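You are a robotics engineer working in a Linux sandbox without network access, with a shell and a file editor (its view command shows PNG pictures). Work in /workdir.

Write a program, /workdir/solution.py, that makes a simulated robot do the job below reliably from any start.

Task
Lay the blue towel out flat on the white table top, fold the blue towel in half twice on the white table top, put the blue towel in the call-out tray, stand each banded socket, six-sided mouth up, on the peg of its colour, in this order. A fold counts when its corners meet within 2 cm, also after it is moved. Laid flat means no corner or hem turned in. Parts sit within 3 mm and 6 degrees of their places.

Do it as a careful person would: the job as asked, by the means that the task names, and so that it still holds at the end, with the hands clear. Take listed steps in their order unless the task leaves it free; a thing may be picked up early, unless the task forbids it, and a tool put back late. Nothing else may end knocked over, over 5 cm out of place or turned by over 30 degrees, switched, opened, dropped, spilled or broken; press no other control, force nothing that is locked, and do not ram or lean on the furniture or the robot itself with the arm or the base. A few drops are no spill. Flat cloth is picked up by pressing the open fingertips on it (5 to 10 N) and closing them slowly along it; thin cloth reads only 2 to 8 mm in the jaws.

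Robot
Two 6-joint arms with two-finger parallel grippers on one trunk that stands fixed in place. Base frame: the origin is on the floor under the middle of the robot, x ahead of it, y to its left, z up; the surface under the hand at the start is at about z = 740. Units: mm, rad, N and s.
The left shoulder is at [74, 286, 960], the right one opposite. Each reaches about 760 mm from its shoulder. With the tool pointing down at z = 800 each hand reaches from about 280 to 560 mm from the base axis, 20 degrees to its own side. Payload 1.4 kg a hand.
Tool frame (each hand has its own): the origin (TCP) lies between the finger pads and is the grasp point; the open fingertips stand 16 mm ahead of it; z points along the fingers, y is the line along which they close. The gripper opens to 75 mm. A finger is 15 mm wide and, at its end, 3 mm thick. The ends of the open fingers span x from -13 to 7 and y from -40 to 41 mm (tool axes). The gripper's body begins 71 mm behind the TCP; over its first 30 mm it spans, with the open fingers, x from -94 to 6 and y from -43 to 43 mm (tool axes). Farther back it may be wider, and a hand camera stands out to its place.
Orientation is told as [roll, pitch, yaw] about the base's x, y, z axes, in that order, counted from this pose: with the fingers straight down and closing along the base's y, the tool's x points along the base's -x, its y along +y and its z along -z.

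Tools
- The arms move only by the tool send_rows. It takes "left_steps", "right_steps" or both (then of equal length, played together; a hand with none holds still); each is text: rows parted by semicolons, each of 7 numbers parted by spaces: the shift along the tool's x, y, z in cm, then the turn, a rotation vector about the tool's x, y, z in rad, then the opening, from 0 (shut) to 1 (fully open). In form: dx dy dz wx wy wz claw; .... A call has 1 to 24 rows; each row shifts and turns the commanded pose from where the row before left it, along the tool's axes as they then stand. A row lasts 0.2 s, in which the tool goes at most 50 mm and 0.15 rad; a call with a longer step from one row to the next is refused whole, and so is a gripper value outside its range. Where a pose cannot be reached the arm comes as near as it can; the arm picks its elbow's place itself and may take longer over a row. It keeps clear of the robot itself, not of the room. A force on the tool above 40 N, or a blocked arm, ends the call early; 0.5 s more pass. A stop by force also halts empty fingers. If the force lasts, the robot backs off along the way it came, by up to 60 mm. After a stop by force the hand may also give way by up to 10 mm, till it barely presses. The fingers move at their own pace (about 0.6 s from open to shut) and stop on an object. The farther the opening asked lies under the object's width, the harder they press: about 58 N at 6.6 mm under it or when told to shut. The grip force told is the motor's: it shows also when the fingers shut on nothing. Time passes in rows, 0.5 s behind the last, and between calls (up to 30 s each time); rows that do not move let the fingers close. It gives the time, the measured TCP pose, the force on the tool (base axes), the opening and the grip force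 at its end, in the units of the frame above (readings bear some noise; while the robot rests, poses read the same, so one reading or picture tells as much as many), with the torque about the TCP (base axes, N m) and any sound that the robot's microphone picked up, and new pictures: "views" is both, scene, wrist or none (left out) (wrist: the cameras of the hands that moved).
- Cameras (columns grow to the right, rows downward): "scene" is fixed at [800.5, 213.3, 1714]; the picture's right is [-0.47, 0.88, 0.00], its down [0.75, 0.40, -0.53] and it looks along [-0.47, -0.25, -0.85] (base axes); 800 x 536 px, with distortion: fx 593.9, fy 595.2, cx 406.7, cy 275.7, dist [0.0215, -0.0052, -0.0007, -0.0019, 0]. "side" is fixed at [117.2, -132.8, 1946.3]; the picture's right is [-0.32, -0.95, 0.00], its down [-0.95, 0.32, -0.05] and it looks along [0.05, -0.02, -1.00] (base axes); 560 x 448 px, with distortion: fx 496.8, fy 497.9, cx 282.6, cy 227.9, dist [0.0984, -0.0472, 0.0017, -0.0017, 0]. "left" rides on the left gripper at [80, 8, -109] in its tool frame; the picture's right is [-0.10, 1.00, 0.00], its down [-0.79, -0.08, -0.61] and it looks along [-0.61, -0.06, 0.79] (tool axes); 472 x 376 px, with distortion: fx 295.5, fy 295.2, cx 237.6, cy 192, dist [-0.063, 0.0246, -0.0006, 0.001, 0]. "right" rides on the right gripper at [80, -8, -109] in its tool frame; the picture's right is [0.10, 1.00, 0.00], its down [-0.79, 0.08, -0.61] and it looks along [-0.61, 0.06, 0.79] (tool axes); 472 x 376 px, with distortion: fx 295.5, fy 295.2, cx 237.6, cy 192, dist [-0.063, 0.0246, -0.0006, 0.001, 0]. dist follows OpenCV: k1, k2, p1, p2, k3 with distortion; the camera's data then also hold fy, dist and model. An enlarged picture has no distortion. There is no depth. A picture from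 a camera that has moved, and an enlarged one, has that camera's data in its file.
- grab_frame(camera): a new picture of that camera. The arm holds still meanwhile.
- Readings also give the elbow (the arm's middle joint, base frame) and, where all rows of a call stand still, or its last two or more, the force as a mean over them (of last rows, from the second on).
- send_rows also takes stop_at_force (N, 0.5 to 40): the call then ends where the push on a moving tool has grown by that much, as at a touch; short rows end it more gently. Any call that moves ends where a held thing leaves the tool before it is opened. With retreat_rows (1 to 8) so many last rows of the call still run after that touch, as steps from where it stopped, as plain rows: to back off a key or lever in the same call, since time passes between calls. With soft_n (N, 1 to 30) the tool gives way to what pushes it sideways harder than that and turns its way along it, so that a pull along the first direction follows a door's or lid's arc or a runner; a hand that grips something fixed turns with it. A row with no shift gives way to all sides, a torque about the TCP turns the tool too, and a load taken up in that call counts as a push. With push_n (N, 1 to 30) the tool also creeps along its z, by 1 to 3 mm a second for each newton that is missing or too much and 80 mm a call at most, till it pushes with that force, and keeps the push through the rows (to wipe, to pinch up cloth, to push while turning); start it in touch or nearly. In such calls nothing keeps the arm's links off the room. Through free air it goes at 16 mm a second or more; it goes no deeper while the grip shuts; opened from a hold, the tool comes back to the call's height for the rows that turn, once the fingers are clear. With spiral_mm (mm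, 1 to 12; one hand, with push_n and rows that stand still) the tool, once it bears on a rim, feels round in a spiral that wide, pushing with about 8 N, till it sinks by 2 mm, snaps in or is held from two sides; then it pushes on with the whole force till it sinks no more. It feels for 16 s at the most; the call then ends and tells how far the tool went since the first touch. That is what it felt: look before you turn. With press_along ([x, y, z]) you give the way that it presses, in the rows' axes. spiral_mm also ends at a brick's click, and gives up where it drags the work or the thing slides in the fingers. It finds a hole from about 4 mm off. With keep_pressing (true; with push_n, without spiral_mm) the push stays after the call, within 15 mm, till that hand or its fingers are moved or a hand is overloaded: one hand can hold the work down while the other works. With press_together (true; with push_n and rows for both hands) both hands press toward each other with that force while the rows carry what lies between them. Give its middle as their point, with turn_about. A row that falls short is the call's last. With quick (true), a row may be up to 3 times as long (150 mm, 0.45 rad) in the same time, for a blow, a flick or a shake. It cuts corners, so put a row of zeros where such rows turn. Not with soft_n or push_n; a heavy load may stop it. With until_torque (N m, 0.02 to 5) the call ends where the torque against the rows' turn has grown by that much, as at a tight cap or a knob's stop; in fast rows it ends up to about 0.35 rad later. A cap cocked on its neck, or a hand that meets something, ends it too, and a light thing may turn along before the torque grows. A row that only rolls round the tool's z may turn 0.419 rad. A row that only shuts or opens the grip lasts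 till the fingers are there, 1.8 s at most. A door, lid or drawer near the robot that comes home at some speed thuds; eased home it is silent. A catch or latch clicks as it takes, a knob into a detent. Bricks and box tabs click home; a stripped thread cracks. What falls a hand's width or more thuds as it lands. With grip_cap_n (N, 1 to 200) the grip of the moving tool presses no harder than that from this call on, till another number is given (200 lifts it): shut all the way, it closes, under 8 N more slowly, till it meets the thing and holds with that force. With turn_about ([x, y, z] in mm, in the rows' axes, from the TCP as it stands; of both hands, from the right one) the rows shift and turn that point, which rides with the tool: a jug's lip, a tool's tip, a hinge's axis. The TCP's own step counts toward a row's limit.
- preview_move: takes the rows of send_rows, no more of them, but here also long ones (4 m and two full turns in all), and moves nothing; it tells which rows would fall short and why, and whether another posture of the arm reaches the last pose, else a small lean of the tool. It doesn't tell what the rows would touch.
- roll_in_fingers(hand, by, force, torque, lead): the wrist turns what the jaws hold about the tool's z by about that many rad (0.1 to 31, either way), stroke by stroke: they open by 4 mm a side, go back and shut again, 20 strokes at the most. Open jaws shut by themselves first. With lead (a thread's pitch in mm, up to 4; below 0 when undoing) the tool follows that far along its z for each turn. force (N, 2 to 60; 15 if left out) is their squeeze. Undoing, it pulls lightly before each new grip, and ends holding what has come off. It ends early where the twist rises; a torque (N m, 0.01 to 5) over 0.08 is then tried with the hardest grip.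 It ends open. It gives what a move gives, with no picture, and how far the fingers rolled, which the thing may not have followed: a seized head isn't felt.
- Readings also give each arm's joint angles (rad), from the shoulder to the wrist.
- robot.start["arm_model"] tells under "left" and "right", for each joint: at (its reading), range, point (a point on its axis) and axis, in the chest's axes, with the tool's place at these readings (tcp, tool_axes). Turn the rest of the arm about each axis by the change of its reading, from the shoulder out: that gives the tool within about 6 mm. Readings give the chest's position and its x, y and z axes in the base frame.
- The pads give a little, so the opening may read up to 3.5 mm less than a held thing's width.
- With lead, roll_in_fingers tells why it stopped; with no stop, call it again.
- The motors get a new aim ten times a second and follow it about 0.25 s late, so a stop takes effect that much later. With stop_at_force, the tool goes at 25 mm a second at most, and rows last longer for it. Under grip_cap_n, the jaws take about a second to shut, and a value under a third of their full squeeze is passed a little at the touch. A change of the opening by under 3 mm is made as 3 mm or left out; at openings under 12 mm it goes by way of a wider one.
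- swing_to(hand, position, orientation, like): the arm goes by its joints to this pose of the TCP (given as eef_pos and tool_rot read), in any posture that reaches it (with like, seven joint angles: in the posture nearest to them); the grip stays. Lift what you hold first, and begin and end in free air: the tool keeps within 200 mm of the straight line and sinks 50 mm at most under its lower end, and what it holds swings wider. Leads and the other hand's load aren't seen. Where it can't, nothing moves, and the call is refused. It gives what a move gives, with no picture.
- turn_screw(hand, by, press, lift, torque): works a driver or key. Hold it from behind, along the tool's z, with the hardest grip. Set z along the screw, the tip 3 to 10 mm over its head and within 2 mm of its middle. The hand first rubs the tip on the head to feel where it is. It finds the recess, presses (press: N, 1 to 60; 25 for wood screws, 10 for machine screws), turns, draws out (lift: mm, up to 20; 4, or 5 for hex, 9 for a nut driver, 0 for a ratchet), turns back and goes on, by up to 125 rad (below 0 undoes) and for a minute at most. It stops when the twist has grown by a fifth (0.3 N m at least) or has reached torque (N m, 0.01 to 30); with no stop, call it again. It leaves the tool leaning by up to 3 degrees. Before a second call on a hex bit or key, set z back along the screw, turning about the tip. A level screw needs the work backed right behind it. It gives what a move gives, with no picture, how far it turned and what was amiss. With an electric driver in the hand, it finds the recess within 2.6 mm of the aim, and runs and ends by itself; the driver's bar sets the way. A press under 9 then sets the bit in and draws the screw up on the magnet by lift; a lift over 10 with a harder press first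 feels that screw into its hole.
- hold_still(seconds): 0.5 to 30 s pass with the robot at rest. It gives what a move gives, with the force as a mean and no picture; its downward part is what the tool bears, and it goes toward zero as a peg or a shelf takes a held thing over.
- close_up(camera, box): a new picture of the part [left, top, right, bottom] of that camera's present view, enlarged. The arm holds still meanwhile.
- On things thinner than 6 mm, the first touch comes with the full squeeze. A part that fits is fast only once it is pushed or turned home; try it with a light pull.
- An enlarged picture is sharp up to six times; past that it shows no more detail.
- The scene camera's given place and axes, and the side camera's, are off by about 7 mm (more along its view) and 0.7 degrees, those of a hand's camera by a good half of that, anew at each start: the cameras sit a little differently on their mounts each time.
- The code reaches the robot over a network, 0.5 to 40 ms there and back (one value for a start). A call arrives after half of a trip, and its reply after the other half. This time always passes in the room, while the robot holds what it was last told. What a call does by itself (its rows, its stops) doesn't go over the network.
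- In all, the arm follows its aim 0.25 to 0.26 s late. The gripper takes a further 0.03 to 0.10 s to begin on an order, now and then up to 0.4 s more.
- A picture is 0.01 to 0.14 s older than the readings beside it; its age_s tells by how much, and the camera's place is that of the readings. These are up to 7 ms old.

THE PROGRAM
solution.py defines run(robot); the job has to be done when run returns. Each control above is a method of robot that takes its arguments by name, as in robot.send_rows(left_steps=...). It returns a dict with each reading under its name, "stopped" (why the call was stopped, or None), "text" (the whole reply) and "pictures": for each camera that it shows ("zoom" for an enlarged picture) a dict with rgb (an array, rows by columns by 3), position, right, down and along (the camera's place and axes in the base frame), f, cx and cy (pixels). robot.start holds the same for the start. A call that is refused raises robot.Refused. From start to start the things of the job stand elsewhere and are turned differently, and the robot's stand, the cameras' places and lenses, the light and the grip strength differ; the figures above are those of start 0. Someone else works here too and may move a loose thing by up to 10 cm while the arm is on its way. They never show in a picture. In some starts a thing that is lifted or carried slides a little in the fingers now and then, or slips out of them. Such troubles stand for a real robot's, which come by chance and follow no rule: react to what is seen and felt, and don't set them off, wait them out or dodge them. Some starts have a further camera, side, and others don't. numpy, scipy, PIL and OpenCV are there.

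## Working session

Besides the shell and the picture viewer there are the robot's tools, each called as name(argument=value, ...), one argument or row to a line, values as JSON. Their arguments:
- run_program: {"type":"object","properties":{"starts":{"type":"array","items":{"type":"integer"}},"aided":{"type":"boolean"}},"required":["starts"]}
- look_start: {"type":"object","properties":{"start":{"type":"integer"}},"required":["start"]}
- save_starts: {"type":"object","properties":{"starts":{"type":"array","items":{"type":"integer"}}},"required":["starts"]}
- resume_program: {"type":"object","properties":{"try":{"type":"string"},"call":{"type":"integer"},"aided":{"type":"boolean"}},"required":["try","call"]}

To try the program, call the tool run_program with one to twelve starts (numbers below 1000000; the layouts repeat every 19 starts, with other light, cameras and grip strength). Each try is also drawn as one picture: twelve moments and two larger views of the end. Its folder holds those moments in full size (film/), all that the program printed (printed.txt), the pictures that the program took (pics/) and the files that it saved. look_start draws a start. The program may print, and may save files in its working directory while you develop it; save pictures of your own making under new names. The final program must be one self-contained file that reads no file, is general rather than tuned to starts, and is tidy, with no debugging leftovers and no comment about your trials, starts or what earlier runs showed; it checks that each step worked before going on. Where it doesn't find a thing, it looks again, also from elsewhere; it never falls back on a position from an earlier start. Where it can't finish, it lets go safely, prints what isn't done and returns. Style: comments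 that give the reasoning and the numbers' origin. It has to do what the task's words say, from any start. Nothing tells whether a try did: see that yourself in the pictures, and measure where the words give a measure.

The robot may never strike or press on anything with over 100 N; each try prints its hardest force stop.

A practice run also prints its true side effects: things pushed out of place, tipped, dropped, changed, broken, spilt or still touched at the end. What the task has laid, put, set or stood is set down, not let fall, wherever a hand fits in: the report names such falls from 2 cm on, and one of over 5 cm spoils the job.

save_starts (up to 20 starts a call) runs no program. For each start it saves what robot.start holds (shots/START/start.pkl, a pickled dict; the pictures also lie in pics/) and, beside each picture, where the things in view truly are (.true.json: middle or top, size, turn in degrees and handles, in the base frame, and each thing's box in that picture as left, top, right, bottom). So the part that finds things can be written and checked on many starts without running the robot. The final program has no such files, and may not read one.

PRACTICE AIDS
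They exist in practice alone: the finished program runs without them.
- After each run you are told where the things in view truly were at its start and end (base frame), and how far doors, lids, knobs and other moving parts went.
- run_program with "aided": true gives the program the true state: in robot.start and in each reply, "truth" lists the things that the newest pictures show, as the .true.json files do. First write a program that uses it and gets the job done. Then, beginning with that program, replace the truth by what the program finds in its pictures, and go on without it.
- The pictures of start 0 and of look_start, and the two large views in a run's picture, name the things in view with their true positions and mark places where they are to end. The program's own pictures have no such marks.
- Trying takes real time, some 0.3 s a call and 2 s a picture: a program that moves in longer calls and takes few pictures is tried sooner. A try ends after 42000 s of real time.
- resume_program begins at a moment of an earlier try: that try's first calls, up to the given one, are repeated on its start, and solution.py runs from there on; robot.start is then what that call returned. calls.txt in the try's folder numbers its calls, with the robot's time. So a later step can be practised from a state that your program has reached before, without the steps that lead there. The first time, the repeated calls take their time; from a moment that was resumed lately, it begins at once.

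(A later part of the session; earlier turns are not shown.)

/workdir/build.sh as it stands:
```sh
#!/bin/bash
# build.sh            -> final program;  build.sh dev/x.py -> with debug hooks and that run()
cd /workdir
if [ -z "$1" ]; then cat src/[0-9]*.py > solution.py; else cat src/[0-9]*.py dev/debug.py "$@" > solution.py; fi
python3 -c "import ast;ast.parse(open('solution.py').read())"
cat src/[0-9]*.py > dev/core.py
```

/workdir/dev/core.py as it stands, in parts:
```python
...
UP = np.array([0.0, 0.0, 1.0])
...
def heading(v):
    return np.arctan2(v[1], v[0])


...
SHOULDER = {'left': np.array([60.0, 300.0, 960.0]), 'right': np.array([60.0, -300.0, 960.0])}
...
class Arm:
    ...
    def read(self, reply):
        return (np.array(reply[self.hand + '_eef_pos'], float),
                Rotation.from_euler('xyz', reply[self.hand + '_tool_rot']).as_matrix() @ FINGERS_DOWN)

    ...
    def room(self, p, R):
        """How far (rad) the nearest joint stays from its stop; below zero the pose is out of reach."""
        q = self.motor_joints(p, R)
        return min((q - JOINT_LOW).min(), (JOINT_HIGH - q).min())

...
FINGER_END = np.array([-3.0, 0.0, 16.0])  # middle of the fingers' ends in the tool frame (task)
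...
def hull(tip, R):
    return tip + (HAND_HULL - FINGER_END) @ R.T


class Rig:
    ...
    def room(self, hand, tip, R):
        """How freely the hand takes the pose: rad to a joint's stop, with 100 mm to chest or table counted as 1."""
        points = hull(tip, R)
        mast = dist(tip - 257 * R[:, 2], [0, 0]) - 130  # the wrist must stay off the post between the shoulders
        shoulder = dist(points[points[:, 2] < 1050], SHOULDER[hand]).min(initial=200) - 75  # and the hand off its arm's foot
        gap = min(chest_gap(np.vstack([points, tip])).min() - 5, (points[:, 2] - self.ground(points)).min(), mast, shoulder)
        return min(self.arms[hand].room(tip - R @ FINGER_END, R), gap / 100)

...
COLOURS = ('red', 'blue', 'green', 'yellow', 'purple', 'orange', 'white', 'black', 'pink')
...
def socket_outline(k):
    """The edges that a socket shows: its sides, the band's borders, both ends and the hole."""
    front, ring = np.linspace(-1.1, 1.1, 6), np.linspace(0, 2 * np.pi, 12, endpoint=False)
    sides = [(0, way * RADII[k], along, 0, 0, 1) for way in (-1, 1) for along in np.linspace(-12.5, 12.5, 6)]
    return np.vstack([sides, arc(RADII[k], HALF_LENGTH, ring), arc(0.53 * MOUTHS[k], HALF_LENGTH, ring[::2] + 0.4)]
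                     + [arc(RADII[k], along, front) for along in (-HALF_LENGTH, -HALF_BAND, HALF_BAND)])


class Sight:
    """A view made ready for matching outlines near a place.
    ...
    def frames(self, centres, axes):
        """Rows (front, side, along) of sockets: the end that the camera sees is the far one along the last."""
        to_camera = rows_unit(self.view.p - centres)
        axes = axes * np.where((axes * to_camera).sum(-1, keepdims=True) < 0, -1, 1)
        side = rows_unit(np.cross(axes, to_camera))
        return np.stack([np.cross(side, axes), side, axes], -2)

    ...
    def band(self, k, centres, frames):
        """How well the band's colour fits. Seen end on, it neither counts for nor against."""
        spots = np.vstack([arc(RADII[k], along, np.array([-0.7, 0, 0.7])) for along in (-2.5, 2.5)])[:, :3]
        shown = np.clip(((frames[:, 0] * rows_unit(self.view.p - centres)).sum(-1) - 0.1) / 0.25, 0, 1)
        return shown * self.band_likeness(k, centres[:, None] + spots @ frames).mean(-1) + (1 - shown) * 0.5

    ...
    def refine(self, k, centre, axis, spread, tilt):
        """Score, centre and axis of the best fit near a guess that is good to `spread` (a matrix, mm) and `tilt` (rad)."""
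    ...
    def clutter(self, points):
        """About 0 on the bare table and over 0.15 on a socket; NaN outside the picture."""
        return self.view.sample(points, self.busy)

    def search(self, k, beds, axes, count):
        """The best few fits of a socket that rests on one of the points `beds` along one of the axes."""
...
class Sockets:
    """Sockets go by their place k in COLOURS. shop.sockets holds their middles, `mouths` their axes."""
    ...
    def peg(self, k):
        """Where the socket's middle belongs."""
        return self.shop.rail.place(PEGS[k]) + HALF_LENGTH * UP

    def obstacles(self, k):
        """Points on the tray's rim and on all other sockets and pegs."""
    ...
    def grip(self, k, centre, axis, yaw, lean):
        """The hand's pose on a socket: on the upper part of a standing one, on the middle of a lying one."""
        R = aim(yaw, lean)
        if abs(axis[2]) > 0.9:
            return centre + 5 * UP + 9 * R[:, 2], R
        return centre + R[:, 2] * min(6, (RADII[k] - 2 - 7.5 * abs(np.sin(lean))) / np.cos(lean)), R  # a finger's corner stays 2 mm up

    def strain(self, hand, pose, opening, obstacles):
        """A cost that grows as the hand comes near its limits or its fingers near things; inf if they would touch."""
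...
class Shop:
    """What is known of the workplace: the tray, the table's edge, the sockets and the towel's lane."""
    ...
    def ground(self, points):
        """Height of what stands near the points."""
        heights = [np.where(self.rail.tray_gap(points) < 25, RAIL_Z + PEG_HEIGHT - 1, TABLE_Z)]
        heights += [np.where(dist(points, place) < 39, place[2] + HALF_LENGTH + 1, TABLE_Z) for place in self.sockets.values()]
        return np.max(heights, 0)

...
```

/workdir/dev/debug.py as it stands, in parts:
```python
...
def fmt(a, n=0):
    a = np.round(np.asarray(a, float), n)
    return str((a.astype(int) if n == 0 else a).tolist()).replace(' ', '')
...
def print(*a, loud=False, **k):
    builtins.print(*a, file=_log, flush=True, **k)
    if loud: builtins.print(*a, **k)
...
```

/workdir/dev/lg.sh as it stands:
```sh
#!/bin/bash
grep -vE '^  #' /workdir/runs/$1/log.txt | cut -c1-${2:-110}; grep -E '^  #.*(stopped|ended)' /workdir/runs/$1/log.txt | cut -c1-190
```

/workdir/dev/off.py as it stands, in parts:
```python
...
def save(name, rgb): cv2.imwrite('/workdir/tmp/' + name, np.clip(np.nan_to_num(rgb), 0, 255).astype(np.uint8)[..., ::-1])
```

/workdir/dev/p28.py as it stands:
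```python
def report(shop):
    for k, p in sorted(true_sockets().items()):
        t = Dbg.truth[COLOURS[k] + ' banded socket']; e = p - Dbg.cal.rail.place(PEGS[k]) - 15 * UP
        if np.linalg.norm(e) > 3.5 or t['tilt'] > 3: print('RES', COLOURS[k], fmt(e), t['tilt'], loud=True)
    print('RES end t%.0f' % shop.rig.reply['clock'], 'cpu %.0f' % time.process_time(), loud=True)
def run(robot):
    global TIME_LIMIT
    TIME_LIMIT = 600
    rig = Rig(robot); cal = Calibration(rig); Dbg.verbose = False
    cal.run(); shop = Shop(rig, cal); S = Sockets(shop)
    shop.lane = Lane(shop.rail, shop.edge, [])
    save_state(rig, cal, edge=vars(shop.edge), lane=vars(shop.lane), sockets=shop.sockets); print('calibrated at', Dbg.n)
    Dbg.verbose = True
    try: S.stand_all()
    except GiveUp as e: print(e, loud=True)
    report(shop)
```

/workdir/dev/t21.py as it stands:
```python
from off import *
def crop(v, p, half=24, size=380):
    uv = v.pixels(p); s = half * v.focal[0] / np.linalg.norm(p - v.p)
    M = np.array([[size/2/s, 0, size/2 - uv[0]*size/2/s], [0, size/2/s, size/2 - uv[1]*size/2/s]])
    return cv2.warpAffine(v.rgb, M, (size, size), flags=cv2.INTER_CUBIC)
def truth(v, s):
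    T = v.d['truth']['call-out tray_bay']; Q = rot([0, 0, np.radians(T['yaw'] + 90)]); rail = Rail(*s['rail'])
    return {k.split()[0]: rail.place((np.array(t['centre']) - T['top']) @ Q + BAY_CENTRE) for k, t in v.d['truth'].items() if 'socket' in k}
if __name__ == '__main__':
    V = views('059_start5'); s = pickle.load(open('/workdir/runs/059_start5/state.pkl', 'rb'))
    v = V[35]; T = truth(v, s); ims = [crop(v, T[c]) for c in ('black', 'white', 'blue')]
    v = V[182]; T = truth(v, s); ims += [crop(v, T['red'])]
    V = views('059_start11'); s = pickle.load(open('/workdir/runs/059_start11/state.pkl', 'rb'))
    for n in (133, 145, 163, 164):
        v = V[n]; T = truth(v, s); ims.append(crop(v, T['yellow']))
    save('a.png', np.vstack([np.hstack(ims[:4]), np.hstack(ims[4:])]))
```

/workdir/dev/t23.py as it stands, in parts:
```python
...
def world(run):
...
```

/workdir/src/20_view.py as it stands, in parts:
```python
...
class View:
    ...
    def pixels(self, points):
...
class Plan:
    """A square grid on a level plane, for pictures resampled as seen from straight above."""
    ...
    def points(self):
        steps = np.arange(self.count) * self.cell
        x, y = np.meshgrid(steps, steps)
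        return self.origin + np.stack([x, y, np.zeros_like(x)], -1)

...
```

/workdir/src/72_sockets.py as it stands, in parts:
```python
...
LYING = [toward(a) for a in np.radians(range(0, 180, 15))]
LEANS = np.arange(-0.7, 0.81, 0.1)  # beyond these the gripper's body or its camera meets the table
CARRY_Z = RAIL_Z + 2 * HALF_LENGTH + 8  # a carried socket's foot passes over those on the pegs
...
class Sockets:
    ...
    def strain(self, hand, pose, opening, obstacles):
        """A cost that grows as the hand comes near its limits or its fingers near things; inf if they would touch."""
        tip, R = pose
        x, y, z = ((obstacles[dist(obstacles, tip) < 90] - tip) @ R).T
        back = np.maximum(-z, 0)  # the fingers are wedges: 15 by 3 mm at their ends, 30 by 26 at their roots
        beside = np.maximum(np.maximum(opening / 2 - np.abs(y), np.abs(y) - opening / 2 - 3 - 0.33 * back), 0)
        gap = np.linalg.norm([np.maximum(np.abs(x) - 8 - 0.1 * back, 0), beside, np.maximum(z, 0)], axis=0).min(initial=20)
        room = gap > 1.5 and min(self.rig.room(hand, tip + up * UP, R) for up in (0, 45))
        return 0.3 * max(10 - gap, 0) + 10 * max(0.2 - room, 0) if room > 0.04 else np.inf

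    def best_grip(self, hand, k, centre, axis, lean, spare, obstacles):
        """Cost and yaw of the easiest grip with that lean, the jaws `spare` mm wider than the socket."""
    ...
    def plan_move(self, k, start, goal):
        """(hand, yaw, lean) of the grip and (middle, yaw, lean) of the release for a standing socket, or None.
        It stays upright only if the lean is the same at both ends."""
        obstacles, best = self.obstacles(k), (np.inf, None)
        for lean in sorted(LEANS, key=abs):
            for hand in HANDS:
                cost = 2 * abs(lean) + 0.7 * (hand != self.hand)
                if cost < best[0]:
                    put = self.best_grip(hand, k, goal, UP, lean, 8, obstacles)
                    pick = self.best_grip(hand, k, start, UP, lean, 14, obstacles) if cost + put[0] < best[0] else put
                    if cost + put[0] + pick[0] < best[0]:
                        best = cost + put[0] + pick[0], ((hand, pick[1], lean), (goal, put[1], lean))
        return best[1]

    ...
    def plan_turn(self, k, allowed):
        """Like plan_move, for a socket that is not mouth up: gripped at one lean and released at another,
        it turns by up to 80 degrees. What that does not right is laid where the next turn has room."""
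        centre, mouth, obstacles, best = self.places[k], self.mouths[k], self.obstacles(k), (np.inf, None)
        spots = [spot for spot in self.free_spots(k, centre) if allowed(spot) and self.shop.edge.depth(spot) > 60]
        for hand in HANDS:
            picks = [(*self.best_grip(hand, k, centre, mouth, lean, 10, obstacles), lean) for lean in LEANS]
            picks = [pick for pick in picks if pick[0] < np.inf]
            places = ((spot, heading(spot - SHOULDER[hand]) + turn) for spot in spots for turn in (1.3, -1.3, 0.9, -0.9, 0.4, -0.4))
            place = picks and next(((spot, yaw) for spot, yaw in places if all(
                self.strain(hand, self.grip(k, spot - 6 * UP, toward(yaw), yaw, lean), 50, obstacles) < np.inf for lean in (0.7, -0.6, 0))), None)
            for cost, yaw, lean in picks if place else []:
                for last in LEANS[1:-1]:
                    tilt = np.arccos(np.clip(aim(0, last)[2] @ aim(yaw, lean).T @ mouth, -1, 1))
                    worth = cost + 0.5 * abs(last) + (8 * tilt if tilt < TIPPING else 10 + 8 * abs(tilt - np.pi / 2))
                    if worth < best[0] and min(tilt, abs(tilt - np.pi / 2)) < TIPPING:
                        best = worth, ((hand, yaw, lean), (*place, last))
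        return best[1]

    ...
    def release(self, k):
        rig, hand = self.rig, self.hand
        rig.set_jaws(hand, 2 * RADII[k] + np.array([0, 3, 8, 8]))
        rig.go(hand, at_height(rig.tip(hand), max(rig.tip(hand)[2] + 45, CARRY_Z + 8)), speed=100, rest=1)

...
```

```bash
cd /workdir/dev; cat > t24.py <<'E'
from t23 import *
V, s, shop = world('059_start5'); S = Sockets(shop); rig = shop.rig
for k in range(1, 9): S.places[k] = S.peg(k); S.mouths[k] = UP
for c in (S.peg(0), np.array([553, 61, 755.])):
  for lean in (0.7, 0.75, 0.8, 0.85, 0.9):
    b = heading(c - SHOULDER['left']); out = []
    for turn in (-0.3, -0.15, 0, 0.15, 0.3):
        tip, R = S.grip(0, c, UP, b + turn, lean); h = hull(tip, R)
        out.append('%.2f/%.0f/%.1f' % (rig.arms['left'].room(tip - R @ FINGER_END, R), (h[:, 2] - shop.ground(h)).min(), S.strain('left', (tip, R), 25, S.obstacles(0))))
    print(lean, out)
E
python3 t24.py
```

```text
0.7 ['-0.39/52/inf', '-0.35/52/inf', '-0.34/52/inf', '-0.35/34/inf', '-0.39/34/inf']
0.75 ['-0.30/44/inf', '-0.27/44/inf', '-0.25/44/inf', '-0.27/30/inf', '-0.30/30/inf']
0.8 ['-0.01/37/inf', '0.11/37/inf', '0.15/37/inf', '0.12/27/inf', '-0.01/27/inf']
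0.85 ['0.20/30/2.2', '0.29/30/2.2', '0.31/30/inf', '0.29/30/inf', '0.21/23/inf']
0.9 ['0.34/23/1.6', '0.41/23/2.2', '0.43/23/inf', '0.41/23/inf', '0.34/19/inf']
0.7 ['1.09/34/0.0', '1.12/34/0.0', '1.13/34/0.0', '1.12/34/0.0', '1.09/34/0.0']
0.75 ['1.15/26/0.0', '1.18/26/0.0', '1.19/26/0.0', '1.18/26/0.0', '1.15/26/0.0']
0.8 ['1.21/19/0.1', '1.23/19/0.1', '1.23/19/0.1', '1.23/19/0.1', '1.21/19/0.1']
0.85 ['1.21/12/0.8', '1.20/12/0.8', '1.18/12/0.8', '1.20/12/0.8', '1.22/12/0.8']
0.9 ['1.14/5/1.5', '1.10/5/1.5', '1.08/5/1.5', '1.10/5/1.5', '1.14/5/1.5']
```

```bash
cd /workdir && python3 - <<'E'
p='src/72_sockets.py'; s=open(p).read()
s=s.replace("LEANS = np.arange(-0.7, 0.81, 0.1)  #","LEANS = np.r_[np.arange(-0.7, 0.81, 0.1), 0.85]  #")
s=s.replace("put = self.best_grip(hand, k, goal, UP, lean, 8, obstacles)","put = self.best_grip(hand, k, goal, UP, lean, 6, obstacles)")
s=s.replace("np.array([0, 3, 8, 8])","np.array([2, 6, 6])")
s=s.replace("room = gap > 1.5 and","room = gap > 1 and")
s=s.replace("for last in LEANS[1:-1]:","for last in LEANS[1:-2]:")
open(p,'w').write(s)
E
./build.sh dev/p28.py; cd dev; python3 t23.py | grep -A2 start5
```

```text
059_start5 9.8 s ['[-1,1,0]', '[-1,1,-1]', '[0,0,0]', '[-4,-1,-4]', '[1,1,0]', '[0,0,-1]', '[0,1,0]', '[-1,2,3]', '[-2,0,-1]']
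   pin l[-0.2,0.6]-1.0   bla r[0.6,0.1]0.5   whi r[0.6,0.2]0.5   ora l[-0.4,0.7]-1.1   pur r[0.7,0.5]0.7   yel r[0.6,0.6]0.8   gre l[-0.3,0.8]-0.6   blu l[-0.6,0.8]-0.9   red l[-0.4,0.8]-0.7  5.6 s 44
sockets red 0.59 blu 0.59 gre 0.52 yel 0.58 pur 0.49 ora 0.51 whi 0.53 bla 0.53 pin 0.49
```

run_program(
  starts=[1,5,10,11,16,3],
  aided=true,
)

```text
start 1: the program ran to its end; ended at 656 s after 237 calls; force stops 0; side effects: none; picture: runs/060_start1/film.png
truly, at the start (base frame, mm): blue towel middle [369.0, -295.0, 761.0], its own corners [[455.0, -197.0, 748.0], [378.0, -284.0, 741.0], [327.0, -428.0, 742.0], [255.0, -271.0, 741.0]], 22% lying open; white table top top [500.0, -470.0, 740.0], turned 90.0 degrees; call-out tray top [479.0, 80.0, 744.0], turned -90.0 degrees; red banded socket middle [251.0, 128.0, 755.0], turned 60.0 degrees; blue banded socket middle [233.0, -102.0, 755.0], turned -81.0 degrees; green banded socket middle [263.0, 217.0, 755.0], turned -73.0 degrees; yellow banded socket middle [205.0, 182.0, 755.0], turned 134.0 degrees; purple banded socket middle [267.0, 45.0, 755.0], turned -121.0 degrees; orange banded socket middle [230.0, -203.0, 755.0], turned -12.0 degrees; white banded socket middle [200.0, 98.0, 755.0], turned -6.0 degrees; black banded socket middle [190.0, -6.0, 755.0], turned -87.0 degrees; pink banded socket middle [207.0, 271.0, 755.0], turned -130.0 degrees; call-out tray middle [445.0, 80.0, 754.0], turned -90.0 degrees
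truly, at the end (base frame, mm): blue towel middle [369.0, -295.0, 761.0], its own corners [[455.0, -197.0, 748.0], [378.0, -284.0, 741.0], [327.0, -428.0, 742.0], [255.0, -271.0, 741.0]], 22% lying open; white table top top [500.0, -470.0, 740.0], turned 90.0 degrees; call-out tray top [479.0, 80.0, 744.0], turned -90.0 degrees; red banded socket middle [251.0, 128.0, 755.0], turned 60.0 degrees; blue banded socket middle [233.0, -102.0, 755.0], turned -81.0 degrees; green banded socket middle [263.0, 217.0, 755.0], turned -73.0 degrees; yellow banded socket middle [205.0, 182.0, 755.0], turned 134.0 degrees; purple banded socket middle [267.0, 45.0, 755.0], turned -121.0 degrees; orange banded socket middle [343.0, 29.0, 768.0], turned -39.0 degrees; white banded socket middle [355.0, 10.0, 773.0], turned -30.0 degrees; black banded socket middle [190.0, -6.0, 755.0], turned -87.0 degrees; pink banded socket middle [207.0, 271.0, 755.0], turned -130.0 degrees; rocker arm middle [254.0, 555.0, 745.0], turned -90.0 degrees; guide plate middle [276.0, 425.0, 748.0], turned -90.0 degrees; cork gasket middle [432.0, 515.0, 749.0], turned -90.0 degrees
not on their pegs: red, blue, green, yellow, purple, orange, black, pink
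RES red [-104,-91,-18] 0
RES blue [-125,-285,-18] 0
RES green [-90,68,-18] 0
RES yellow [-148,69,-18] 0
RES purple [-88,-34,-18] 0
RES orange [-11,-16,-5] 90
RES black [-164,22,-18] 0
RES pink [-142,334,-18] 0
RES end t656 cpu 389

start 5: the program ran to its end; ended at 632 s after 254 calls; force stops 0; side effects: none; picture: runs/060_start5/film.png
truly, at the start (base frame, mm): blue towel middle [336.0, -342.0, 767.0], its own corners [[467.0, -307.0, 747.0], [353.0, -331.0, 741.0], [210.0, -360.0, 741.0], [279.0, -274.0, 741.0]], 17% lying open; white table top top [304.0, -545.0, 740.0], turned 45.0 degrees; call-out tray top [678.0, -141.0, 744.0], turned -135.0 degrees; red banded socket middle [553.0, 61.0, 755.0], turned -154.0 degrees; blue banded socket middle [471.0, -11.0, 755.0], turned -113.0 degrees; green banded socket middle [590.0, 155.0, 755.0], turned 116.0 degrees; yellow banded socket middle [518.0, 34.0, 755.0], turned -24.0 degrees; purple banded socket middle [450.0, 35.0, 755.0], turned 6.0 degrees; orange banded socket middle [547.0, 113.0, 755.0], turned 176.0 degrees; white banded socket middle [410.0, -40.0, 755.0], turned 108.0 degrees; black banded socket middle [384.0, -80.0, 755.0], turned -65.0 degrees; pink banded socket middle [602.0, 74.0, 755.0], turned -143.0 degrees; call-out tray middle [654.0, -117.0, 754.0], turned -135.0 degrees
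truly, at the end (base frame, mm): blue towel middle [336.0, -342.0, 767.0], its own corners [[467.0, -307.0, 747.0], [353.0, -331.0, 741.0], [210.0, -360.0, 741.0], [279.0, -274.0, 741.0]], 17% lying open; white table top top [304.0, -545.0, 740.0], turned 45.0 degrees; call-out tray top [678.0, -141.0, 744.0], turned -135.0 degrees; red banded socket middle [703.0, 37.0, 773.0], turned -166.0 degrees; blue banded socket middle [666.0, 21.0, 773.0], turned -118.0 degrees; green banded socket middle [641.0, -4.0, 773.0], turned 78.0 degrees; yellow banded socket middle [616.0, -28.0, 773.0], turned -17.0 degrees; purple banded socket middle [591.0, -53.0, 773.0], turned 15.0 degrees; orange banded socket middle [566.0, -78.0, 773.0], turned 160.0 degrees; white banded socket middle [534.0, -105.0, 777.0], turned 109.0 degrees; black banded socket middle [516.0, -128.0, 773.0], turned -68.0 degrees; pink banded socket middle [491.0, -153.0, 773.0], turned 176.0 degrees; call-out tray middle [654.0, -117.0, 754.0], turned -135.0 degrees; guide plate middle [779.0, 247.0, 748.0], turned -135.0 degrees
not on their pegs: red, white
RES red [14,-10,0] 0
RES white [-6,-3,4] 32
RES end t632 cpu 291

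start 10: the program ran to its end; ended at 604 s after 182 calls; force stops 0; side effects: none; picture: runs/060_start10/film.png
truly, at the start (base frame, mm): blue towel middle [350.0, -297.0, 763.0], its own corners [[487.0, -258.0, 741.0], [370.0, -281.0, 741.0], [206.0, -329.0, 741.0], [296.0, -232.0, 741.0]], 19% lying open; white table top top [304.0, -474.0, 740.0], turned 45.0 degrees; call-out tray top [678.0, -70.0, 744.0], turned -135.0 degrees; red banded socket middle [410.0, -4.0, 755.0], turned -98.0 degrees; blue banded socket middle [365.0, -23.0, 755.0], turned -93.0 degrees; green banded socket middle [517.0, 54.0, 755.0], turned -172.0 degrees; yellow banded socket middle [438.0, 93.0, 755.0], turned 110.0 degrees; purple banded socket middle [545.0, 158.0, 755.0], turned 43.0 degrees; orange banded socket middle [607.0, 224.0, 755.0], turned -133.0 degrees; white banded socket middle [325.0, -64.0, 755.0], turned -97.0 degrees; black banded socket middle [715.0, 189.0, 755.0], turned -86.0 degrees; pink banded socket middle [628.0, 180.0, 755.0], turned -93.0 degrees
truly, at the end (base frame, mm): blue towel middle [350.0, -297.0, 763.0], its own corners [[487.0, -258.0, 741.0], [370.0, -281.0, 741.0], [206.0, -329.0, 741.0], [296.0, -232.0, 741.0]], 19% lying open; white table top top [304.0, -474.0, 740.0], turned 45.0 degrees; call-out tray top [675.0, -71.0, 744.0], turned -135.0 degrees; red banded socket middle [410.0, -4.0, 755.0], turned -98.0 degrees; blue banded socket middle [365.0, -23.0, 755.0], turned -93.0 degrees; green banded socket middle [517.0, 54.0, 755.0], turned -172.0 degrees; yellow banded socket middle [438.0, 93.0, 755.0], turned 110.0 degrees; purple banded socket middle [530.0, 138.0, 750.0], turned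 -36.0 degrees; orange banded socket middle [562.0, -7.0, 773.0], turned -153.0 degrees; white banded socket middle [515.0, -39.0, 770.0], turned -85.0 degrees; black banded socket middle [715.0, 189.0, 755.0], turned -86.0 degrees; pink banded socket middle [433.0, -141.0, 755.0], turned -67.0 degrees; folded orange t-shirt middle [-190.0, -785.0, 769.0], turned -134.0 degrees; folded orange t-shirt middle [-174.0, -793.0, 749.0], turned -136.0 degrees
not on their pegs: red, blue, green, yellow, purple, white, black, pink
RES red [-278,-117,-18] 0
RES blue [-298,-111,-18] 0
RES green [-119,-11,-18] 0
RES yellow [-173,53,-18] 0
RES purple [-55,121,-23] 90
RES white [-22,-6,-3] 90
RES black [206,243,-18] 0
RES pink [-55,-58,-18] 0
RES end t603 cpu 422

start 11: the program ran to its end; ended at 272 s after 160 calls; force stops 0; side effects: none; picture: runs/060_start11/film.png
truly, at the start (base frame, mm): blue towel middle [380.0, 81.0, 762.0], its own corners [[442.0, 212.0, 750.0], [391.0, 98.0, 741.0], [326.0, -54.0, 742.0], [319.0, 144.0, 741.0]], 26% lying open; white table top top [500.0, -170.0, 740.0], turned 90.0 degrees; call-out tray top [479.0, 380.0, 744.0], turned -90.0 degrees; red banded socket middle [186.0, 226.0, 755.0], turned 98.0 degrees; blue banded socket middle [188.0, 301.0, 755.0], turned -37.0 degrees; green banded socket middle [267.0, 415.0, 755.0], turned -116.0 degrees; yellow banded socket middle [253.0, 507.0, 755.0], turned -16.0 degrees; purple banded socket middle [233.0, 207.0, 755.0], turned -58.0 degrees; orange banded socket middle [184.0, 567.0, 755.0], turned -99.0 degrees; white banded socket middle [208.0, 497.0, 755.0], turned -42.0 degrees; black banded socket middle [271.0, 333.0, 755.0], turned -57.0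 degrees; pink banded socket middle [261.0, 458.0, 755.0], turned -102.0 degrees; call-out tray middle [445.0, 380.0, 754.0], turned -90.0 degrees
truly, at the end (base frame, mm): blue towel middle [380.0, 81.0, 762.0], its own corners [[442.0, 212.0, 750.0], [391.0, 98.0, 741.0], [326.0, -54.0, 742.0], [319.0, 144.0, 741.0]], 26% lying open; white table top top [500.0, -170.0, 740.0], turned 90.0 degrees; call-out tray top [479.0, 380.0, 744.0], turned -90.0 degrees; red banded socket middle [354.0, 521.0, 773.0], turned -147.0 degrees; blue banded socket middle [354.0, 486.0, 773.0], turned 54.0 degrees; green banded socket middle [354.0, 451.0, 773.0], turned -93.0 degrees; yellow banded socket middle [355.0, 415.0, 773.0], turned -4.0 degrees; purple banded socket middle [355.0, 380.0, 773.0], turned 79.0 degrees; orange banded socket middle [355.0, 345.0, 773.0], turned -96.0 degrees; white banded socket middle [355.0, 310.0, 773.0], turned -24.0 degrees; black banded socket middle [355.0, 275.0, 773.0], turned -132.0 degrees; pink banded socket middle [355.0, 239.0, 773.0], turned 123.0 degrees; guide plate middle [276.0, 725.0, 748.0], turned -90.0 degrees; rocker arm middle [254.0, 803.0, 745.0], turned -90.0 degrees; folded orange t-shirt middle [371.0, -739.0, 769.0], turned -89.0 degrees; folded orange t-shirt middle [388.0, -734.0, 749.0], turned -91.0 degrees
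RES end t270 cpu 70

start 16: the program ran to its end; ended at 644 s after 201 calls; force stops 0; side effects: none; picture: runs/060_start16/film.png
truly, at the start (base frame, mm): blue towel middle [371.0, -236.0, 763.0], its own corners [[439.0, -109.0, 742.0], [396.0, -199.0, 741.0], [322.0, -364.0, 741.0], [271.0, -204.0, 741.0]], 21% lying open; white table top top [500.0, -470.0, 740.0], turned 90.0 degrees; call-out tray top [479.0, 80.0, 744.0], turned -90.0 degrees; red banded socket middle [372.0, -124.0, 755.0], turned 99.0 degrees; blue banded socket middle [275.0, -54.0, 755.0], turned 153.0 degrees; green banded socket middle [198.0, 134.0, 755.0], turned -51.0 degrees; yellow banded socket middle [234.0, 84.0, 755.0], turned 157.0 degrees; purple banded socket middle [194.0, 37.0, 755.0], turned -97.0 degrees; orange banded socket middle [192.0, 187.0, 755.0], turned -102.0 degrees; white banded socket middle [213.0, -64.0, 755.0], turned 73.0 degrees; black banded socket middle [197.0, 243.0, 755.0], turned -12.0 degrees; pink banded socket middle [276.0, 186.0, 755.0], turned -179.0 degrees; call-out tray middle [445.0, 80.0, 754.0], turned -90.0 degrees
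truly, at the end (base frame, mm): blue towel middle [371.0, -236.0, 763.0], its own corners [[439.0, -109.0, 742.0], [396.0, -199.0, 741.0], [322.0, -364.0, 741.0], [271.0, -204.0, 741.0]], 21% lying open; white table top top [500.0, -470.0, 740.0], turned 90.0 degrees; call-out tray top [479.0, 80.0, 744.0], turned -90.0 degrees; red banded socket middle [372.0, -124.0, 755.0], turned 99.0 degrees; blue banded socket middle [275.0, -54.0, 755.0], turned 153.0 degrees; green banded socket middle [198.0, 134.0, 755.0], turned -51.0 degrees; yellow banded socket middle [344.0, 89.0, 767.0], turned 141.0 degrees; purple banded socket middle [194.0, 37.0, 755.0], turned -97.0 degrees; orange banded socket middle [355.0, 45.0, 773.0], turned -170.0 degrees; white banded socket middle [355.0, 9.0, 773.0], turned 95.0 degrees; black banded socket middle [197.0, 243.0, 755.0], turned -12.0 degrees; pink banded socket middle [237.0, 138.0, 755.0], turned 175.0 degrees; spring retainer middle [225.0, 627.0, 744.0], turned -90.0 degrees; rocker arm middle [254.0, 555.0, 745.0], turned -90.0 degrees; cover nut middle [290.0, 638.0, 745.0], turned -90.0 degrees; cork gasket middle [432.0, 515.0, 749.0], turned -90.0 degrees
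not on their pegs: red, blue, green, yellow, purple, black, pink
RES red [15,-345,-18] 0
RES blue [-81,-239,-18] 0
RES green [-156,-15,-18] 0
RES yellow [-10,-26,-6] 90
RES purple [-160,-42,-18] 0
RES black [-155,269,-18] 0
RES pink [-115,199,-18] 0
RES end t643 cpu 431

start 3: the program ran to its end; ended at 612 s after 258 calls; force stops 0; side effects: none; picture: runs/060_start3/film.png
truly, at the start (base frame, mm): blue towel middle [349.0, -270.0, 767.0], its own corners [[464.0, -217.0, 744.0], [346.0, -264.0, 741.0], [215.0, -301.0, 746.0], [365.0, -208.0, 744.0]], 19% lying open; white table top top [304.0, -474.0, 740.0], turned 45.0 degrees; call-out tray top [678.0, -70.0, 744.0], turned -135.0 degrees; red banded socket middle [345.0, 3.0, 755.0], turned -80.0 degrees; blue banded socket middle [443.0, -1.0, 755.0], turned 161.0 degrees; green banded socket middle [470.0, 32.0, 755.0], turned 156.0 degrees; yellow banded socket middle [523.0, 68.0, 755.0], turned 75.0 degrees; purple banded socket middle [385.0, 51.0, 755.0], turned 124.0 degrees; orange banded socket middle [580.0, 205.0, 755.0], turned -145.0 degrees; white banded socket middle [621.0, 240.0, 755.0], turned -111.0 degrees; black banded socket middle [549.0, 114.0, 755.0], turned -153.0 degrees; pink banded socket middle [533.0, 174.0, 755.0], turned -161.0 degrees
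truly, at the end (base frame, mm): blue towel middle [349.0, -270.0, 767.0], its own corners [[464.0, -217.0, 744.0], [346.0, -264.0, 741.0], [215.0, -301.0, 746.0], [365.0, -208.0, 744.0]], 19% lying open; white table top top [304.0, -474.0, 740.0], turned 45.0 degrees; call-out tray top [681.0, -69.0, 744.0], turned -135.0 degrees; red banded socket middle [345.0, 3.0, 755.0], turned -80.0 degrees; blue banded socket middle [443.0, -1.0, 755.0], turned 161.0 degrees; green banded socket middle [470.0, 32.0, 755.0], turned 156.0 degrees; yellow banded socket middle [545.0, 105.0, 755.0], turned 79.0 degrees; purple banded socket middle [593.0, 19.0, 773.0], turned 110.0 degrees; orange banded socket middle [564.0, -14.0, 776.0], turned 152.0 degrees; white banded socket middle [543.0, -32.0, 773.0], turned 153.0 degrees; black banded socket middle [518.0, -57.0, 773.0], turned 130.0 degrees; pink banded socket middle [494.0, -81.0, 773.0], turned -146.0 degrees; folded orange t-shirt middle [-190.0, -785.0, 769.0], turned -134.0 degrees; folded orange t-shirt middle [-174.0, -793.0, 749.0], turned -136.0 degrees
not on their pegs: red, blue, green, yellow, orange, pink
RES red [-346,-117,-18] 0
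RES blue [-224,-96,-18] 0
RES green [-172,-38,-18] 0
RES yellow [-73,61,-18] 0
RES orange [-4,-9,3] 35
RES end t611 cpu 310
```

```bash
cd /workdir; dev/lg.sh 060_start1 130 | head -60; echo ......; dev/lg.sh 060_start5 130 | head -64
```

```text
calibrated at 32
tray scene 0.92 0.83 [0.2,-0.0,0.3] 0.001
tray side 0.88 0.81 [0.2,0.0,0.3] 0.002
sockets red 0.50 blu 0.49 gre 0.26 yel 0.50 pur 0.41 ora 0.43 whi 0.51 bla 0.54 pin 0.34
   err pin [138,-334,18] t0
PLAN pink ('left', '[-1.5,-0.0]', '[357,-66,773]', '[-1.49,-0.0]')
inspect pink 0.24 rival 0.07 moved [2.9,3.7,-0.7] axis [0.08,-0.0,1.0]
tray scene 0.92 0.83 [0.2,-0.0,0.2] 0.001
tray side 0.88 0.80 [0.2,0.0,0.2] 0.002
sockets red 0.49 blu 0.50 gre 0.26 yel 0.50 pur 0.41 ora 0.43 whi 0.51 bla 0.54 pin 0.33
   err 
PLAN pink ('left', '[-1.57,-0.0]', '[357,-66,773]', '[-1.49,-0.0]')
inspect pink 0.00 rival 0.15 moved [0.0,0.0,0.0] axis [0.0,0.0,1.0]
tray scene 0.92 0.83 [0.2,-0.0,0.2] 0.001
tray side 0.88 0.81 [0.2,0.0,0.2] 0.002
sockets red 0.50 blu 0.50 gre 0.26_ yel 0.51 pur 0.41 ora 0.43 whi 0.51 bla 0.54
   err gre [-4,-9,-5] t0
PLAN black ('right', '[0.24,-0.2]', '[358,-31,773]', '[0.74,-0.2]')
inspect black 0.14 rival 0.13 moved [-2.8,2.0,0.1] axis [-0.06,0.01,1.0]
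tray scene 0.92 0.83 [0.2,-0.0,0.2] 0.001
tray side 0.88 0.81 [0.2,0.0,0.2] 0.002
sockets red 0.50 blu 0.49 gre 0.29 yel 0.51 pur 0.42 ora 0.43 whi 0.51 bla 0.33_
   err gre [-75,-221,0] t0 bla [360,300,-3] t0
inspect black 0.00 rival 0.00 moved [0.0,0.0,0.0] axis [0.04,1.0,0.04]
tray scene 0.92 0.83 [0.2,-0.0,0.2] 0.001
tray side 0.88 0.81 [0.2,0.0,0.2] 0.002
sockets red 0.50 blu 0.49 gre 0.29 yel 0.51 pur 0.41 ora 0.43 whi 0.51 bla 0.25_
   err gre [-75,-221,0] t0 bla [403,-34,-1] t0
PLAN white ('right', '[0.62,-0.2]', '[358,4,773]', '[0.2,-0.2]')
inspect white 0.44 rival 0.19 moved [-2.1,2.4,1.1] axis [0.03,-0.0,1.0]
hex 0.67 square 0.07
held 0.45 [0.9,0.4,-0.9] [0.0,0.02,1.0]
rail 0.74 [-3.6,-1.0,-0.6]
   would end off by [0.4,0.2,1.6]
pressed [-0.9,0.5,-2.5] {}
inspect white 0.33 rival 0.14 moved [-9.8,-0.2,2.6] axis [-0.04,-0.04,1.0]
hex 0.18 square 0.12
tray scene 0.91 0.79 [0.1,-0.0,0.1] 0.002
tray side 0.86 0.79 [0.2,0.0,0.3] 0.002
sockets red 0.50 blu 0.50 gre 0.29 yel 0.51 pur 0.41 ora 0.43 whi 0.53 bla 0.36_
   err gre [-75,-221,0] t0 bla [347,295,-4] t0
PLAN white ('right', '[0.8,-0.0]', '[358,4,773]', '[0.8,-0.0]')
inspect white 0.39 rival 0.09 moved [-2.6,-1.6,-0.1] axis [0.11,-0.0,0.99]
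hex 0.44 square 0.12
PLAN orange ('right', '[1.25,-0.0]', '[359,39,773]', '[1.0,-0.0]')
inspect orange 0.63 rival 0.22 moved [-3.0,3.2,-2.4] axis [0.01,0.01,1.0]
hex 0.35 square 0.06
SLIP orange [310,-50,809]
tray scene 0.91 0.79 [0.2,-0.0,0.2] 0.001
tray side 0.87 0.79 [0.2,0.0,0.2] 0.002
sockets red 0.50 blu 0.50 gre 0.29 yel 0.51 pur 0.42 ora 0.43 whi 0.53 bla 0.36_
   err gre [-75,-221,0] t0 bla [345,301,-4] t0
PLAN orange ('right', '[0.59,-0.0]', '[359,39,773]', '[1.15,-0.0]')
inspect orange 0.57 rival 0.20 moved [-0.7,1.3,-4.3] axis [0.01,0.01,1.0]
hex 0.42 square 0.05
held 0.49 [0.2,0.5,-0.2] [-0.02,-0.0,1.0]
rail 0.55 [-2.5,0.8,-0.9]
   would end off by [-1.3,-2.0,4.3]
pressed [-1.5,-0.2,4.6] {}
inspect orange 0.29 rival 0.13 moved [-9.0,-7.9,-4.8] axis [0.08,-0.12,0.99]
......
calibrated at 34
tray scene 0.91 0.78 [0.2,-0.0,0.2] -0.002
tray side 0.60 0.81 [0.4,-0.2,-0.4] 0.000
sockets red 0.60 blu 0.63 gre 0.48 yel 0.61 pur 0.60 ora 0.54 whi 0.50 bla 0.60 pin 0.43
   err yel [-4,-1,-5] t0 pur [-4,-1,-4] t0
PLAN pink ('left', '[-0.25,0.6]', '[489,-150,773]', '[-0.96,0.6]')
inspect pink 0.44 rival 0.12 moved [1.8,1.3,-1.4] axis [0.01,-0.01,1.0]
hex 0.79 square 0.05
held 0.38 [-0.1,-1.0,-0.6] [0.05,-0.05,1.0]
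rail 0.81 [-0.0,-1.7,1.4]
   would end off by [0.7,-1.1,-0.2]
pressed [-1.6,-0.9,-3.5] {}
inspect pink 0.38 rival 0.10 moved [-0.0,-4.7,0.9] axis [0.01,-0.04,1.0]
hex 0.44 square 0.11
PLAN black ('right', '[0.6,0.1]', '[513,-125,773]', '[0.52,0.1]')
inspect black 0.62 rival 0.14 moved [-1.2,0.4,2.2] axis [0.01,-0.01,1.0]
hex 0.70 square 0.09
held 0.47 [-0.3,0.5,1.1] [-0.01,0.02,1.0]
rail 0.36 [-0.7,1.0,-0.4]
   would end off by [0.3,-0.5,0.2]
pressed [-0.5,1.0,-1.3] {}
inspect black 0.41 rival 0.09 moved [0.0,2.0,0.4] axis [-0.06,0.02,1.0]
hex 0.68 square 0.05
PLAN white ('right', '[0.65,0.2]', '[538,-101,773]', '[0.55,0.2]')
inspect white 0.58 rival 0.13 moved [-0.8,1.6,0.3] axis [0.0,-0.0,1.0]
hex 0.59 square 0.03
held 0.42 [-0.4,0.7,0.8] [0.01,0.02,1.0]
rail 0.42 [-0.9,1.4,-0.1]
   would end off by [-0.2,-1.6,2.3]
pressed [-2.4,-1.8,6.7] {}
pressed [-4.1,0.1,5.9] {'spiral_mm': 5}
inspect white 0.19 rival 0.07 moved [-0.9,10.0,1.6] axis [-0.02,0.02,1.0]
tray scene 0.77 0.63 [0.9,0.3,1.1] -0.003
tray side 0.51 0.67 [0.1,-0.0,0.3] -0.001
sockets red 0.61 blu 0.63 gre 0.48 yel 0.60 pur 0.60 ora 0.55 whi 0.28 bla 0.55 pin 0.36
   err yel [-4,-1,-5] t0 pur [-4,-1,-4] t0 whi [-101,149,-21] t32
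PLAN white ('right', '[-0.75,0.2]', '[538,-101,773]', '[0.55,0.2]')
inspect white 0.22 rival 0.07 moved [-3.6,10.8,-0.2] axis [0.0,0.07,1.0]
tray scene 0.77 0.63 [0.9,0.3,1.0] -0.003
tray side 0.51 0.67 [0.0,-0.0,0.3] -0.001
sockets red 0.61 blu 0.63 gre 0.47 yel 0.60 pur 0.60 ora 0.55 whi 0.31_ bla 0.55 pin 0.34
   err yel [-4,-1,-5] t0 pur [-4,-1,-5] t0 whi [598,122,-25] t32
PLAN orange ('left', '[-0.37,0.7]', '[563,-76,773]', '[-0.64,0.7]')
inspect orange 0.53 rival 0.20 moved [4.4,-1.2,-3.6] axis [0.05,-0.03,1.0]
hex 0.41 square 0.08
held 0.46 [-0.2,-1.1,-3.1] [0.09,-0.09,0.99]
rail 0.71 [0.0,0.2,-0.4]
   would end off by [0.1,-0.4,1.7]
pressed [-0.5,-1.5,-3.9] {}
inspect orange 0.49 rival 0.23 moved [1.0,-3.2,-0.4] axis [0.02,-0.01,1.0]
hex 0.64 square 0.04
PLAN purple ('right', '[0.72,0.5]', '[588,-51,773]', '[0.89,0.5]')
inspect purple 0.62 rival 0.13 moved [1.8,2.7,5.4] axis [0.02,0.01,1.0]
hex 0.49 square 0.05
held 0.36 [-1.9,0.8,4.4] [0.04,0.04,1.0]
rail 0.57 [-1.4,2.3,-0.3]
   would end off by [-0.3,-2.7,2.8]
pressed [1.3,1.6,-4.8] {}
inspect purple 0.22 rival 0.11 moved [-0.9,1.4,1.1] axis [0.04,0.01,1.0]
tray scene 0.66 0.54 [1.1,0.4,1.2] -0.003
tray side 0.45 0.59 [0.1,-0.1,0.3] -0.001
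sockets red 0.62 blu 0.64 gre 0.48 yel 0.61 pur 0.59 ora 0.54 whi 0.29_ bla 0.55 pin 0.34
   err yel [-4,-1,-5] t0 pur [3,3,5] t0 whi [-131,143,-24] t32
PLAN purple ('right', '[0.44,0.5]', '[588,-51,773]', '[0.74,0.5]')
```

```bash
cd /workdir && cat > dev/t25.py <<'E'
"""t25.py RUN:n:k ... : crop round the true socket k in view n, with the best local fit drawn"""
from t23 import *
def pose_of(v, s, k):
    T = truth(v, s); t = v.d['truth'][COLOURS[k] + ' banded socket']; return T[COLOURS[k]], t
def draw(v, k, c, a, S, colour):
    fr = S.frames(c[None], a[None])[0]; im = v.rgb.copy()
    for p in v.pixels(c + socket_outline(k)[:, :3] @ fr): cv2.circle(im, tuple(int(x * 8) for x in p), 10, colour, -1, cv2.LINE_AA, 3)
    return im
if __name__ == '__main__':
    ims = []; C = {}
    for a in sys.argv[1:]:
        run, n, k = a.split(':'); n, k = int(n), int(k)
        if run not in C: C[run] = world(run)
        V, s, shop = C[run]; v = V[n]; c, t = pose_of(v, s, k); S = Sight(v, c)
        fits = S.search(k, Plan(c - 15 * UP, 18, 1.0).points().reshape(-1, 3), [UP], 2) + [S.refine(k, c, UP, np.eye(3) * 3, 0.05)]
        print(a, v.name, v.size, ['%.2f %s' % (f[0], fmt(f[1] - c)) for f in fits], 'band %.2f' % S.band(k, fits[-1][1][None], S.frames(fits[-1][1][None], fits[-1][2][None]))[0], 'busy %.2f white %.0f' % (S.clutter(c), S.white))
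        v.rgb = draw(v, k, *fits[-1][1:], S, (0, 255, 255)); ims.append(crop(v, c, 34, 380))
    ims += [ims[0] * 0] * (-len(ims) % 4)
    save('a.png', np.vstack([np.hstack(ims[i:i + 4]) for i in range(0, len(ims), 4)]))
E
for r in 060_start1 060_start5 060_start10 060_start16; do echo $r; grep -B1 -E "^inspect" runs/$r/log.txt | grep -v '^--' | paste - - | awk '{print $1,$0}' | sed -E 's/^#([0-9]+) .*(inspect .*) axis.*/\1 \2/' | awk '{printf "%d:%s %s/%s %s; ", $1+1,substr($3,1,3),$4,$6,$8}' | cut -c1-900; echo; done; ls runs/060_start1/v03*
```

```text
060_start1
41:pin 0.24/0.07 [2.9,3.7,-0.7]; 52:pin 0.00/0.15 [0.0,0.0,0.0]; 79:bla 0.14/0.13 [-2.8,2.0,0.1]; 105:bla 0.00/0.00 [0.0,0.0,0.0]; 131:whi 0.44/0.19 [-2.1,2.4,1.1]; 141:whi 0.33/0.14 [-9.8,-0.2,2.6]; 167:whi 0.39/0.09 [-2.6,-1.6,-0.1]; 169:ora 0.63/0.22 [-3.0,3.2,-2.4]; 202:ora 0.57/0.20 [-0.7,1.3,-4.3]; 212:ora 0.29/0.13 [-9.0,-7.9,-4.8]; 

060_start5
42:pin 0.44/0.12 [1.8,1.3,-1.4]; 52:pin 0.38/0.10 [-0.0,-4.7,0.9]; 56:bla 0.62/0.14 [-1.2,0.4,2.2]; 66:bla 0.41/0.09 [0.0,2.0,0.4]; 68:whi 0.58/0.13 [-0.8,1.6,0.3]; 79:whi 0.19/0.07 [-0.9,10.0,1.6]; 88:whi 0.22/0.07 [-3.6,10.8,-0.2]; 99:ora 0.53/0.20 [4.4,-1.2,-3.6]; 109:ora 0.49/0.23 [1.0,-3.2,-0.4]; 113:pur 0.62/0.13 [1.8,2.7,5.4]; 123:pur 0.22/0.11 [-0.9,1.4,1.1]; 132:pur 0.34/0.11 [-5.2,-1.5,-5.0]; 134:yel 0.61/0.16 [3.3,3.7,3.8]; 144:yel 0.22/0.10 [4.2,8.6,-3.8]; 154:yel 0.28/0.09 [2.8,3.3,-4.1]; 158:gre 0.44/0.17 [-0.6,2.0,-1.4]; 168:gre 0.38/0.14 [0.5,-3.3,-1.4]; 170:blu 0.59/0.17 [-1.3,-0.5,-0.4]; 180:blu 0.49/0.15 [1.5,-2.1,-0.8]; 182:red 0.58/0.15 [-0.8,0.7,-1.0]; 192:red 0.33/0.17 [15.9,-11.7,-1.8]; 209:whi 0.31/0.10 [-0.2,11.0,0.8]; 214:whi 0.08/0.03 [-11.2,-0.9,-3.6]; 

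060_start10
42:pin 0.37/0.09 [7.1,-5.9,2.4]; 44:pin 0.47/0.11 [-2.3,1.1,-1.9]; 69:pin 0.44/0.11 [-3.5,-0.2,3.5]; 78:pin 0.00/0.00 [0.0,0.0,0.0]; 99:whi 0.56/0.12 [-1.9,3.5,0.3]; 109:whi 0.30/0.07 [-2.3,7.1,-4.1]; 124:ora 0.59/0.22 [4.7,-0.2,-2.4]; 134:ora 0.54/0.22 [2.8,-4.9,1.0]; 136:pur 0.56/0.15 [-1.2,-0.6,-1.2]; 153:pur 0.00/0.02 [0.0,0.0,0.0]; 165:yel 0.04/0.06 [-12.6,17.7,0.0]; 174:yel 0.24/0.14 [-18.8,17.1,5.0]; 

060_start16
38:pin 0.00/0.04 [0.0,0.0,0.0]; 47:pin 0.00/0.22 [0.0,0.0,0.0]; 56:bla 0.20/0.18 [7.2,6.0,-5.7]; 78:whi 0.37/0.17 [-2.5,-0.9,1.9]; 88:whi 0.37/0.11 [-2.9,-2.5,1.4]; 90:ora 0.48/0.19 [3.0,0.6,-1.0]; 100:ora 0.29/0.22 [1.7,5.5,6.7]; 102:pur 0.00/0.03 [0.0,0.0,0.0]; 113:pur 0.14/0.14 [-16.8,2.9,-0.1]; 140:yel 0.65/0.14 [-0.2,2.8,1.4]; 150:yel 0.16/0.08 [-9.1,-11.1,-3.2]; 177:yel 0.36/0.09 [0.8,0.9,-1.8]; 

runs/060_start1/v031_right.png
runs/060_start1/v033_scene.png
runs/060_start1/v034_side.png
runs/060_start1/v035_scene.png
runs/060_start1/v036_scene.png
runs/060_start1/v037_side.png
runs/060_start1/v038_side.png
```

```bash
cd /workdir/dev && python3 t25.py 060_start1:41:8 060_start1:79:7 060_start1:141:6 060_start1:36:2 060_start5:79:6 060_start5:123:4 060_start5:144:3 060_start5:192:0 060_start16:38:8 060_start16:56:7 060_start16:102:4 060_start16:113:4; sed -n '/PLAN pink/,+4p' ../runs/060_start16/log.txt | head -12 | cut -c1-150
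```

```text
060_start1:41:8 left [472 376] ['0.00 [0,0,0]'] band 0.00 busy nan white 146
060_start1:79:7 right [472 376] ['0.08 [4,3,-1]', '0.04 [11,-17,0]', '0.15 [-4,1,2]'] band 0.35 busy 0.20 white 175
060_start1:141:6 right [472 376] ['0.29 [-10,0,1]', '0.44 [-4,0,-2]', '0.44 [-4,0,-2]'] band 0.99 busy 0.31 white 114
060_start1:36:2 scene [800 538] ['0.18 [-1,-1,0]'] band 0.35 busy 0.39 white 168
060_start5:79:6 right [472 376] ['0.19 [4,12,-1]', '0.14 [-14,0,1]', '0.14 [-2,4,-5]'] band 0.98 busy 0.31 white 129
060_start5:123:4 right [472 376] ['0.23 [-2,2,1]', '0.09 [5,-10,1]', '0.22 [-2,2,1]'] band 0.53 busy 0.30 white 134
060_start5:144:3 right [472 376] ['0.21 [2,8,-3]', '0.05 [10,4,1]', '0.21 [2,8,-3]'] band 0.44 busy 0.26 white 139
060_start5:192:0 left [472 376] ['0.34 [0,-1,-1]', '0.35 [2,-2,-2]', '0.35 [1,-1,-2]'] band 0.93 busy 0.29 white 156
060_start16:38:8 left [472 376] ['0.00 [0,0,0]'] band 0.00 busy nan white 188
060_start16:56:7 left [472 376] ['0.17 [4,4,0]', '0.08 [-3,19,1]', '0.24 [0,1,2]'] band 0.39 busy 0.28 white 179
060_start16:102:4 left [472 376] ['0.02 [2,3,0]'] band 0.00 busy 0.09 white 90
060_start16:113:4 left [472 376] ['0.00 [0,0,0]'] band 0.00 busy nan white 156
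PLAN pink ('left', '[-0.51,-0.0]', '[349,-65,773]', '[-1.35,-0.0]')
  #37 t99 r20 l [271,180,805] F[-1,1,2] o75.0 g0 
inspect pink 0.00 rival 0.04 moved [0.0,0.0,0.0] axis [0.0,0.0,1.0]
  #39 t104 r20 l [55,560,951] F[0,-2,-1] o75.0 g0 
tray scene 0.98 0.81 [-0.0,-0.1,-0.3] 0.003
PLAN pink ('left', '[-0.62,-0.1]', '[349,-65,773]', '[-1.8,-0.1]')
  #46 t130 r22 l [231,133,809] F[1,-1,1] o75.0 g0 
inspect pink 0.00 rival 0.22 moved [0.0,0.0,0.0] axis [0.0,0.0,1.0]
  #48 t135 r22 l [55,559,950] F[1,-3,-3] o75.0 g0 
tray scene 0.98 0.81 [-0.0,-0.2,-0.3] 0.003
```

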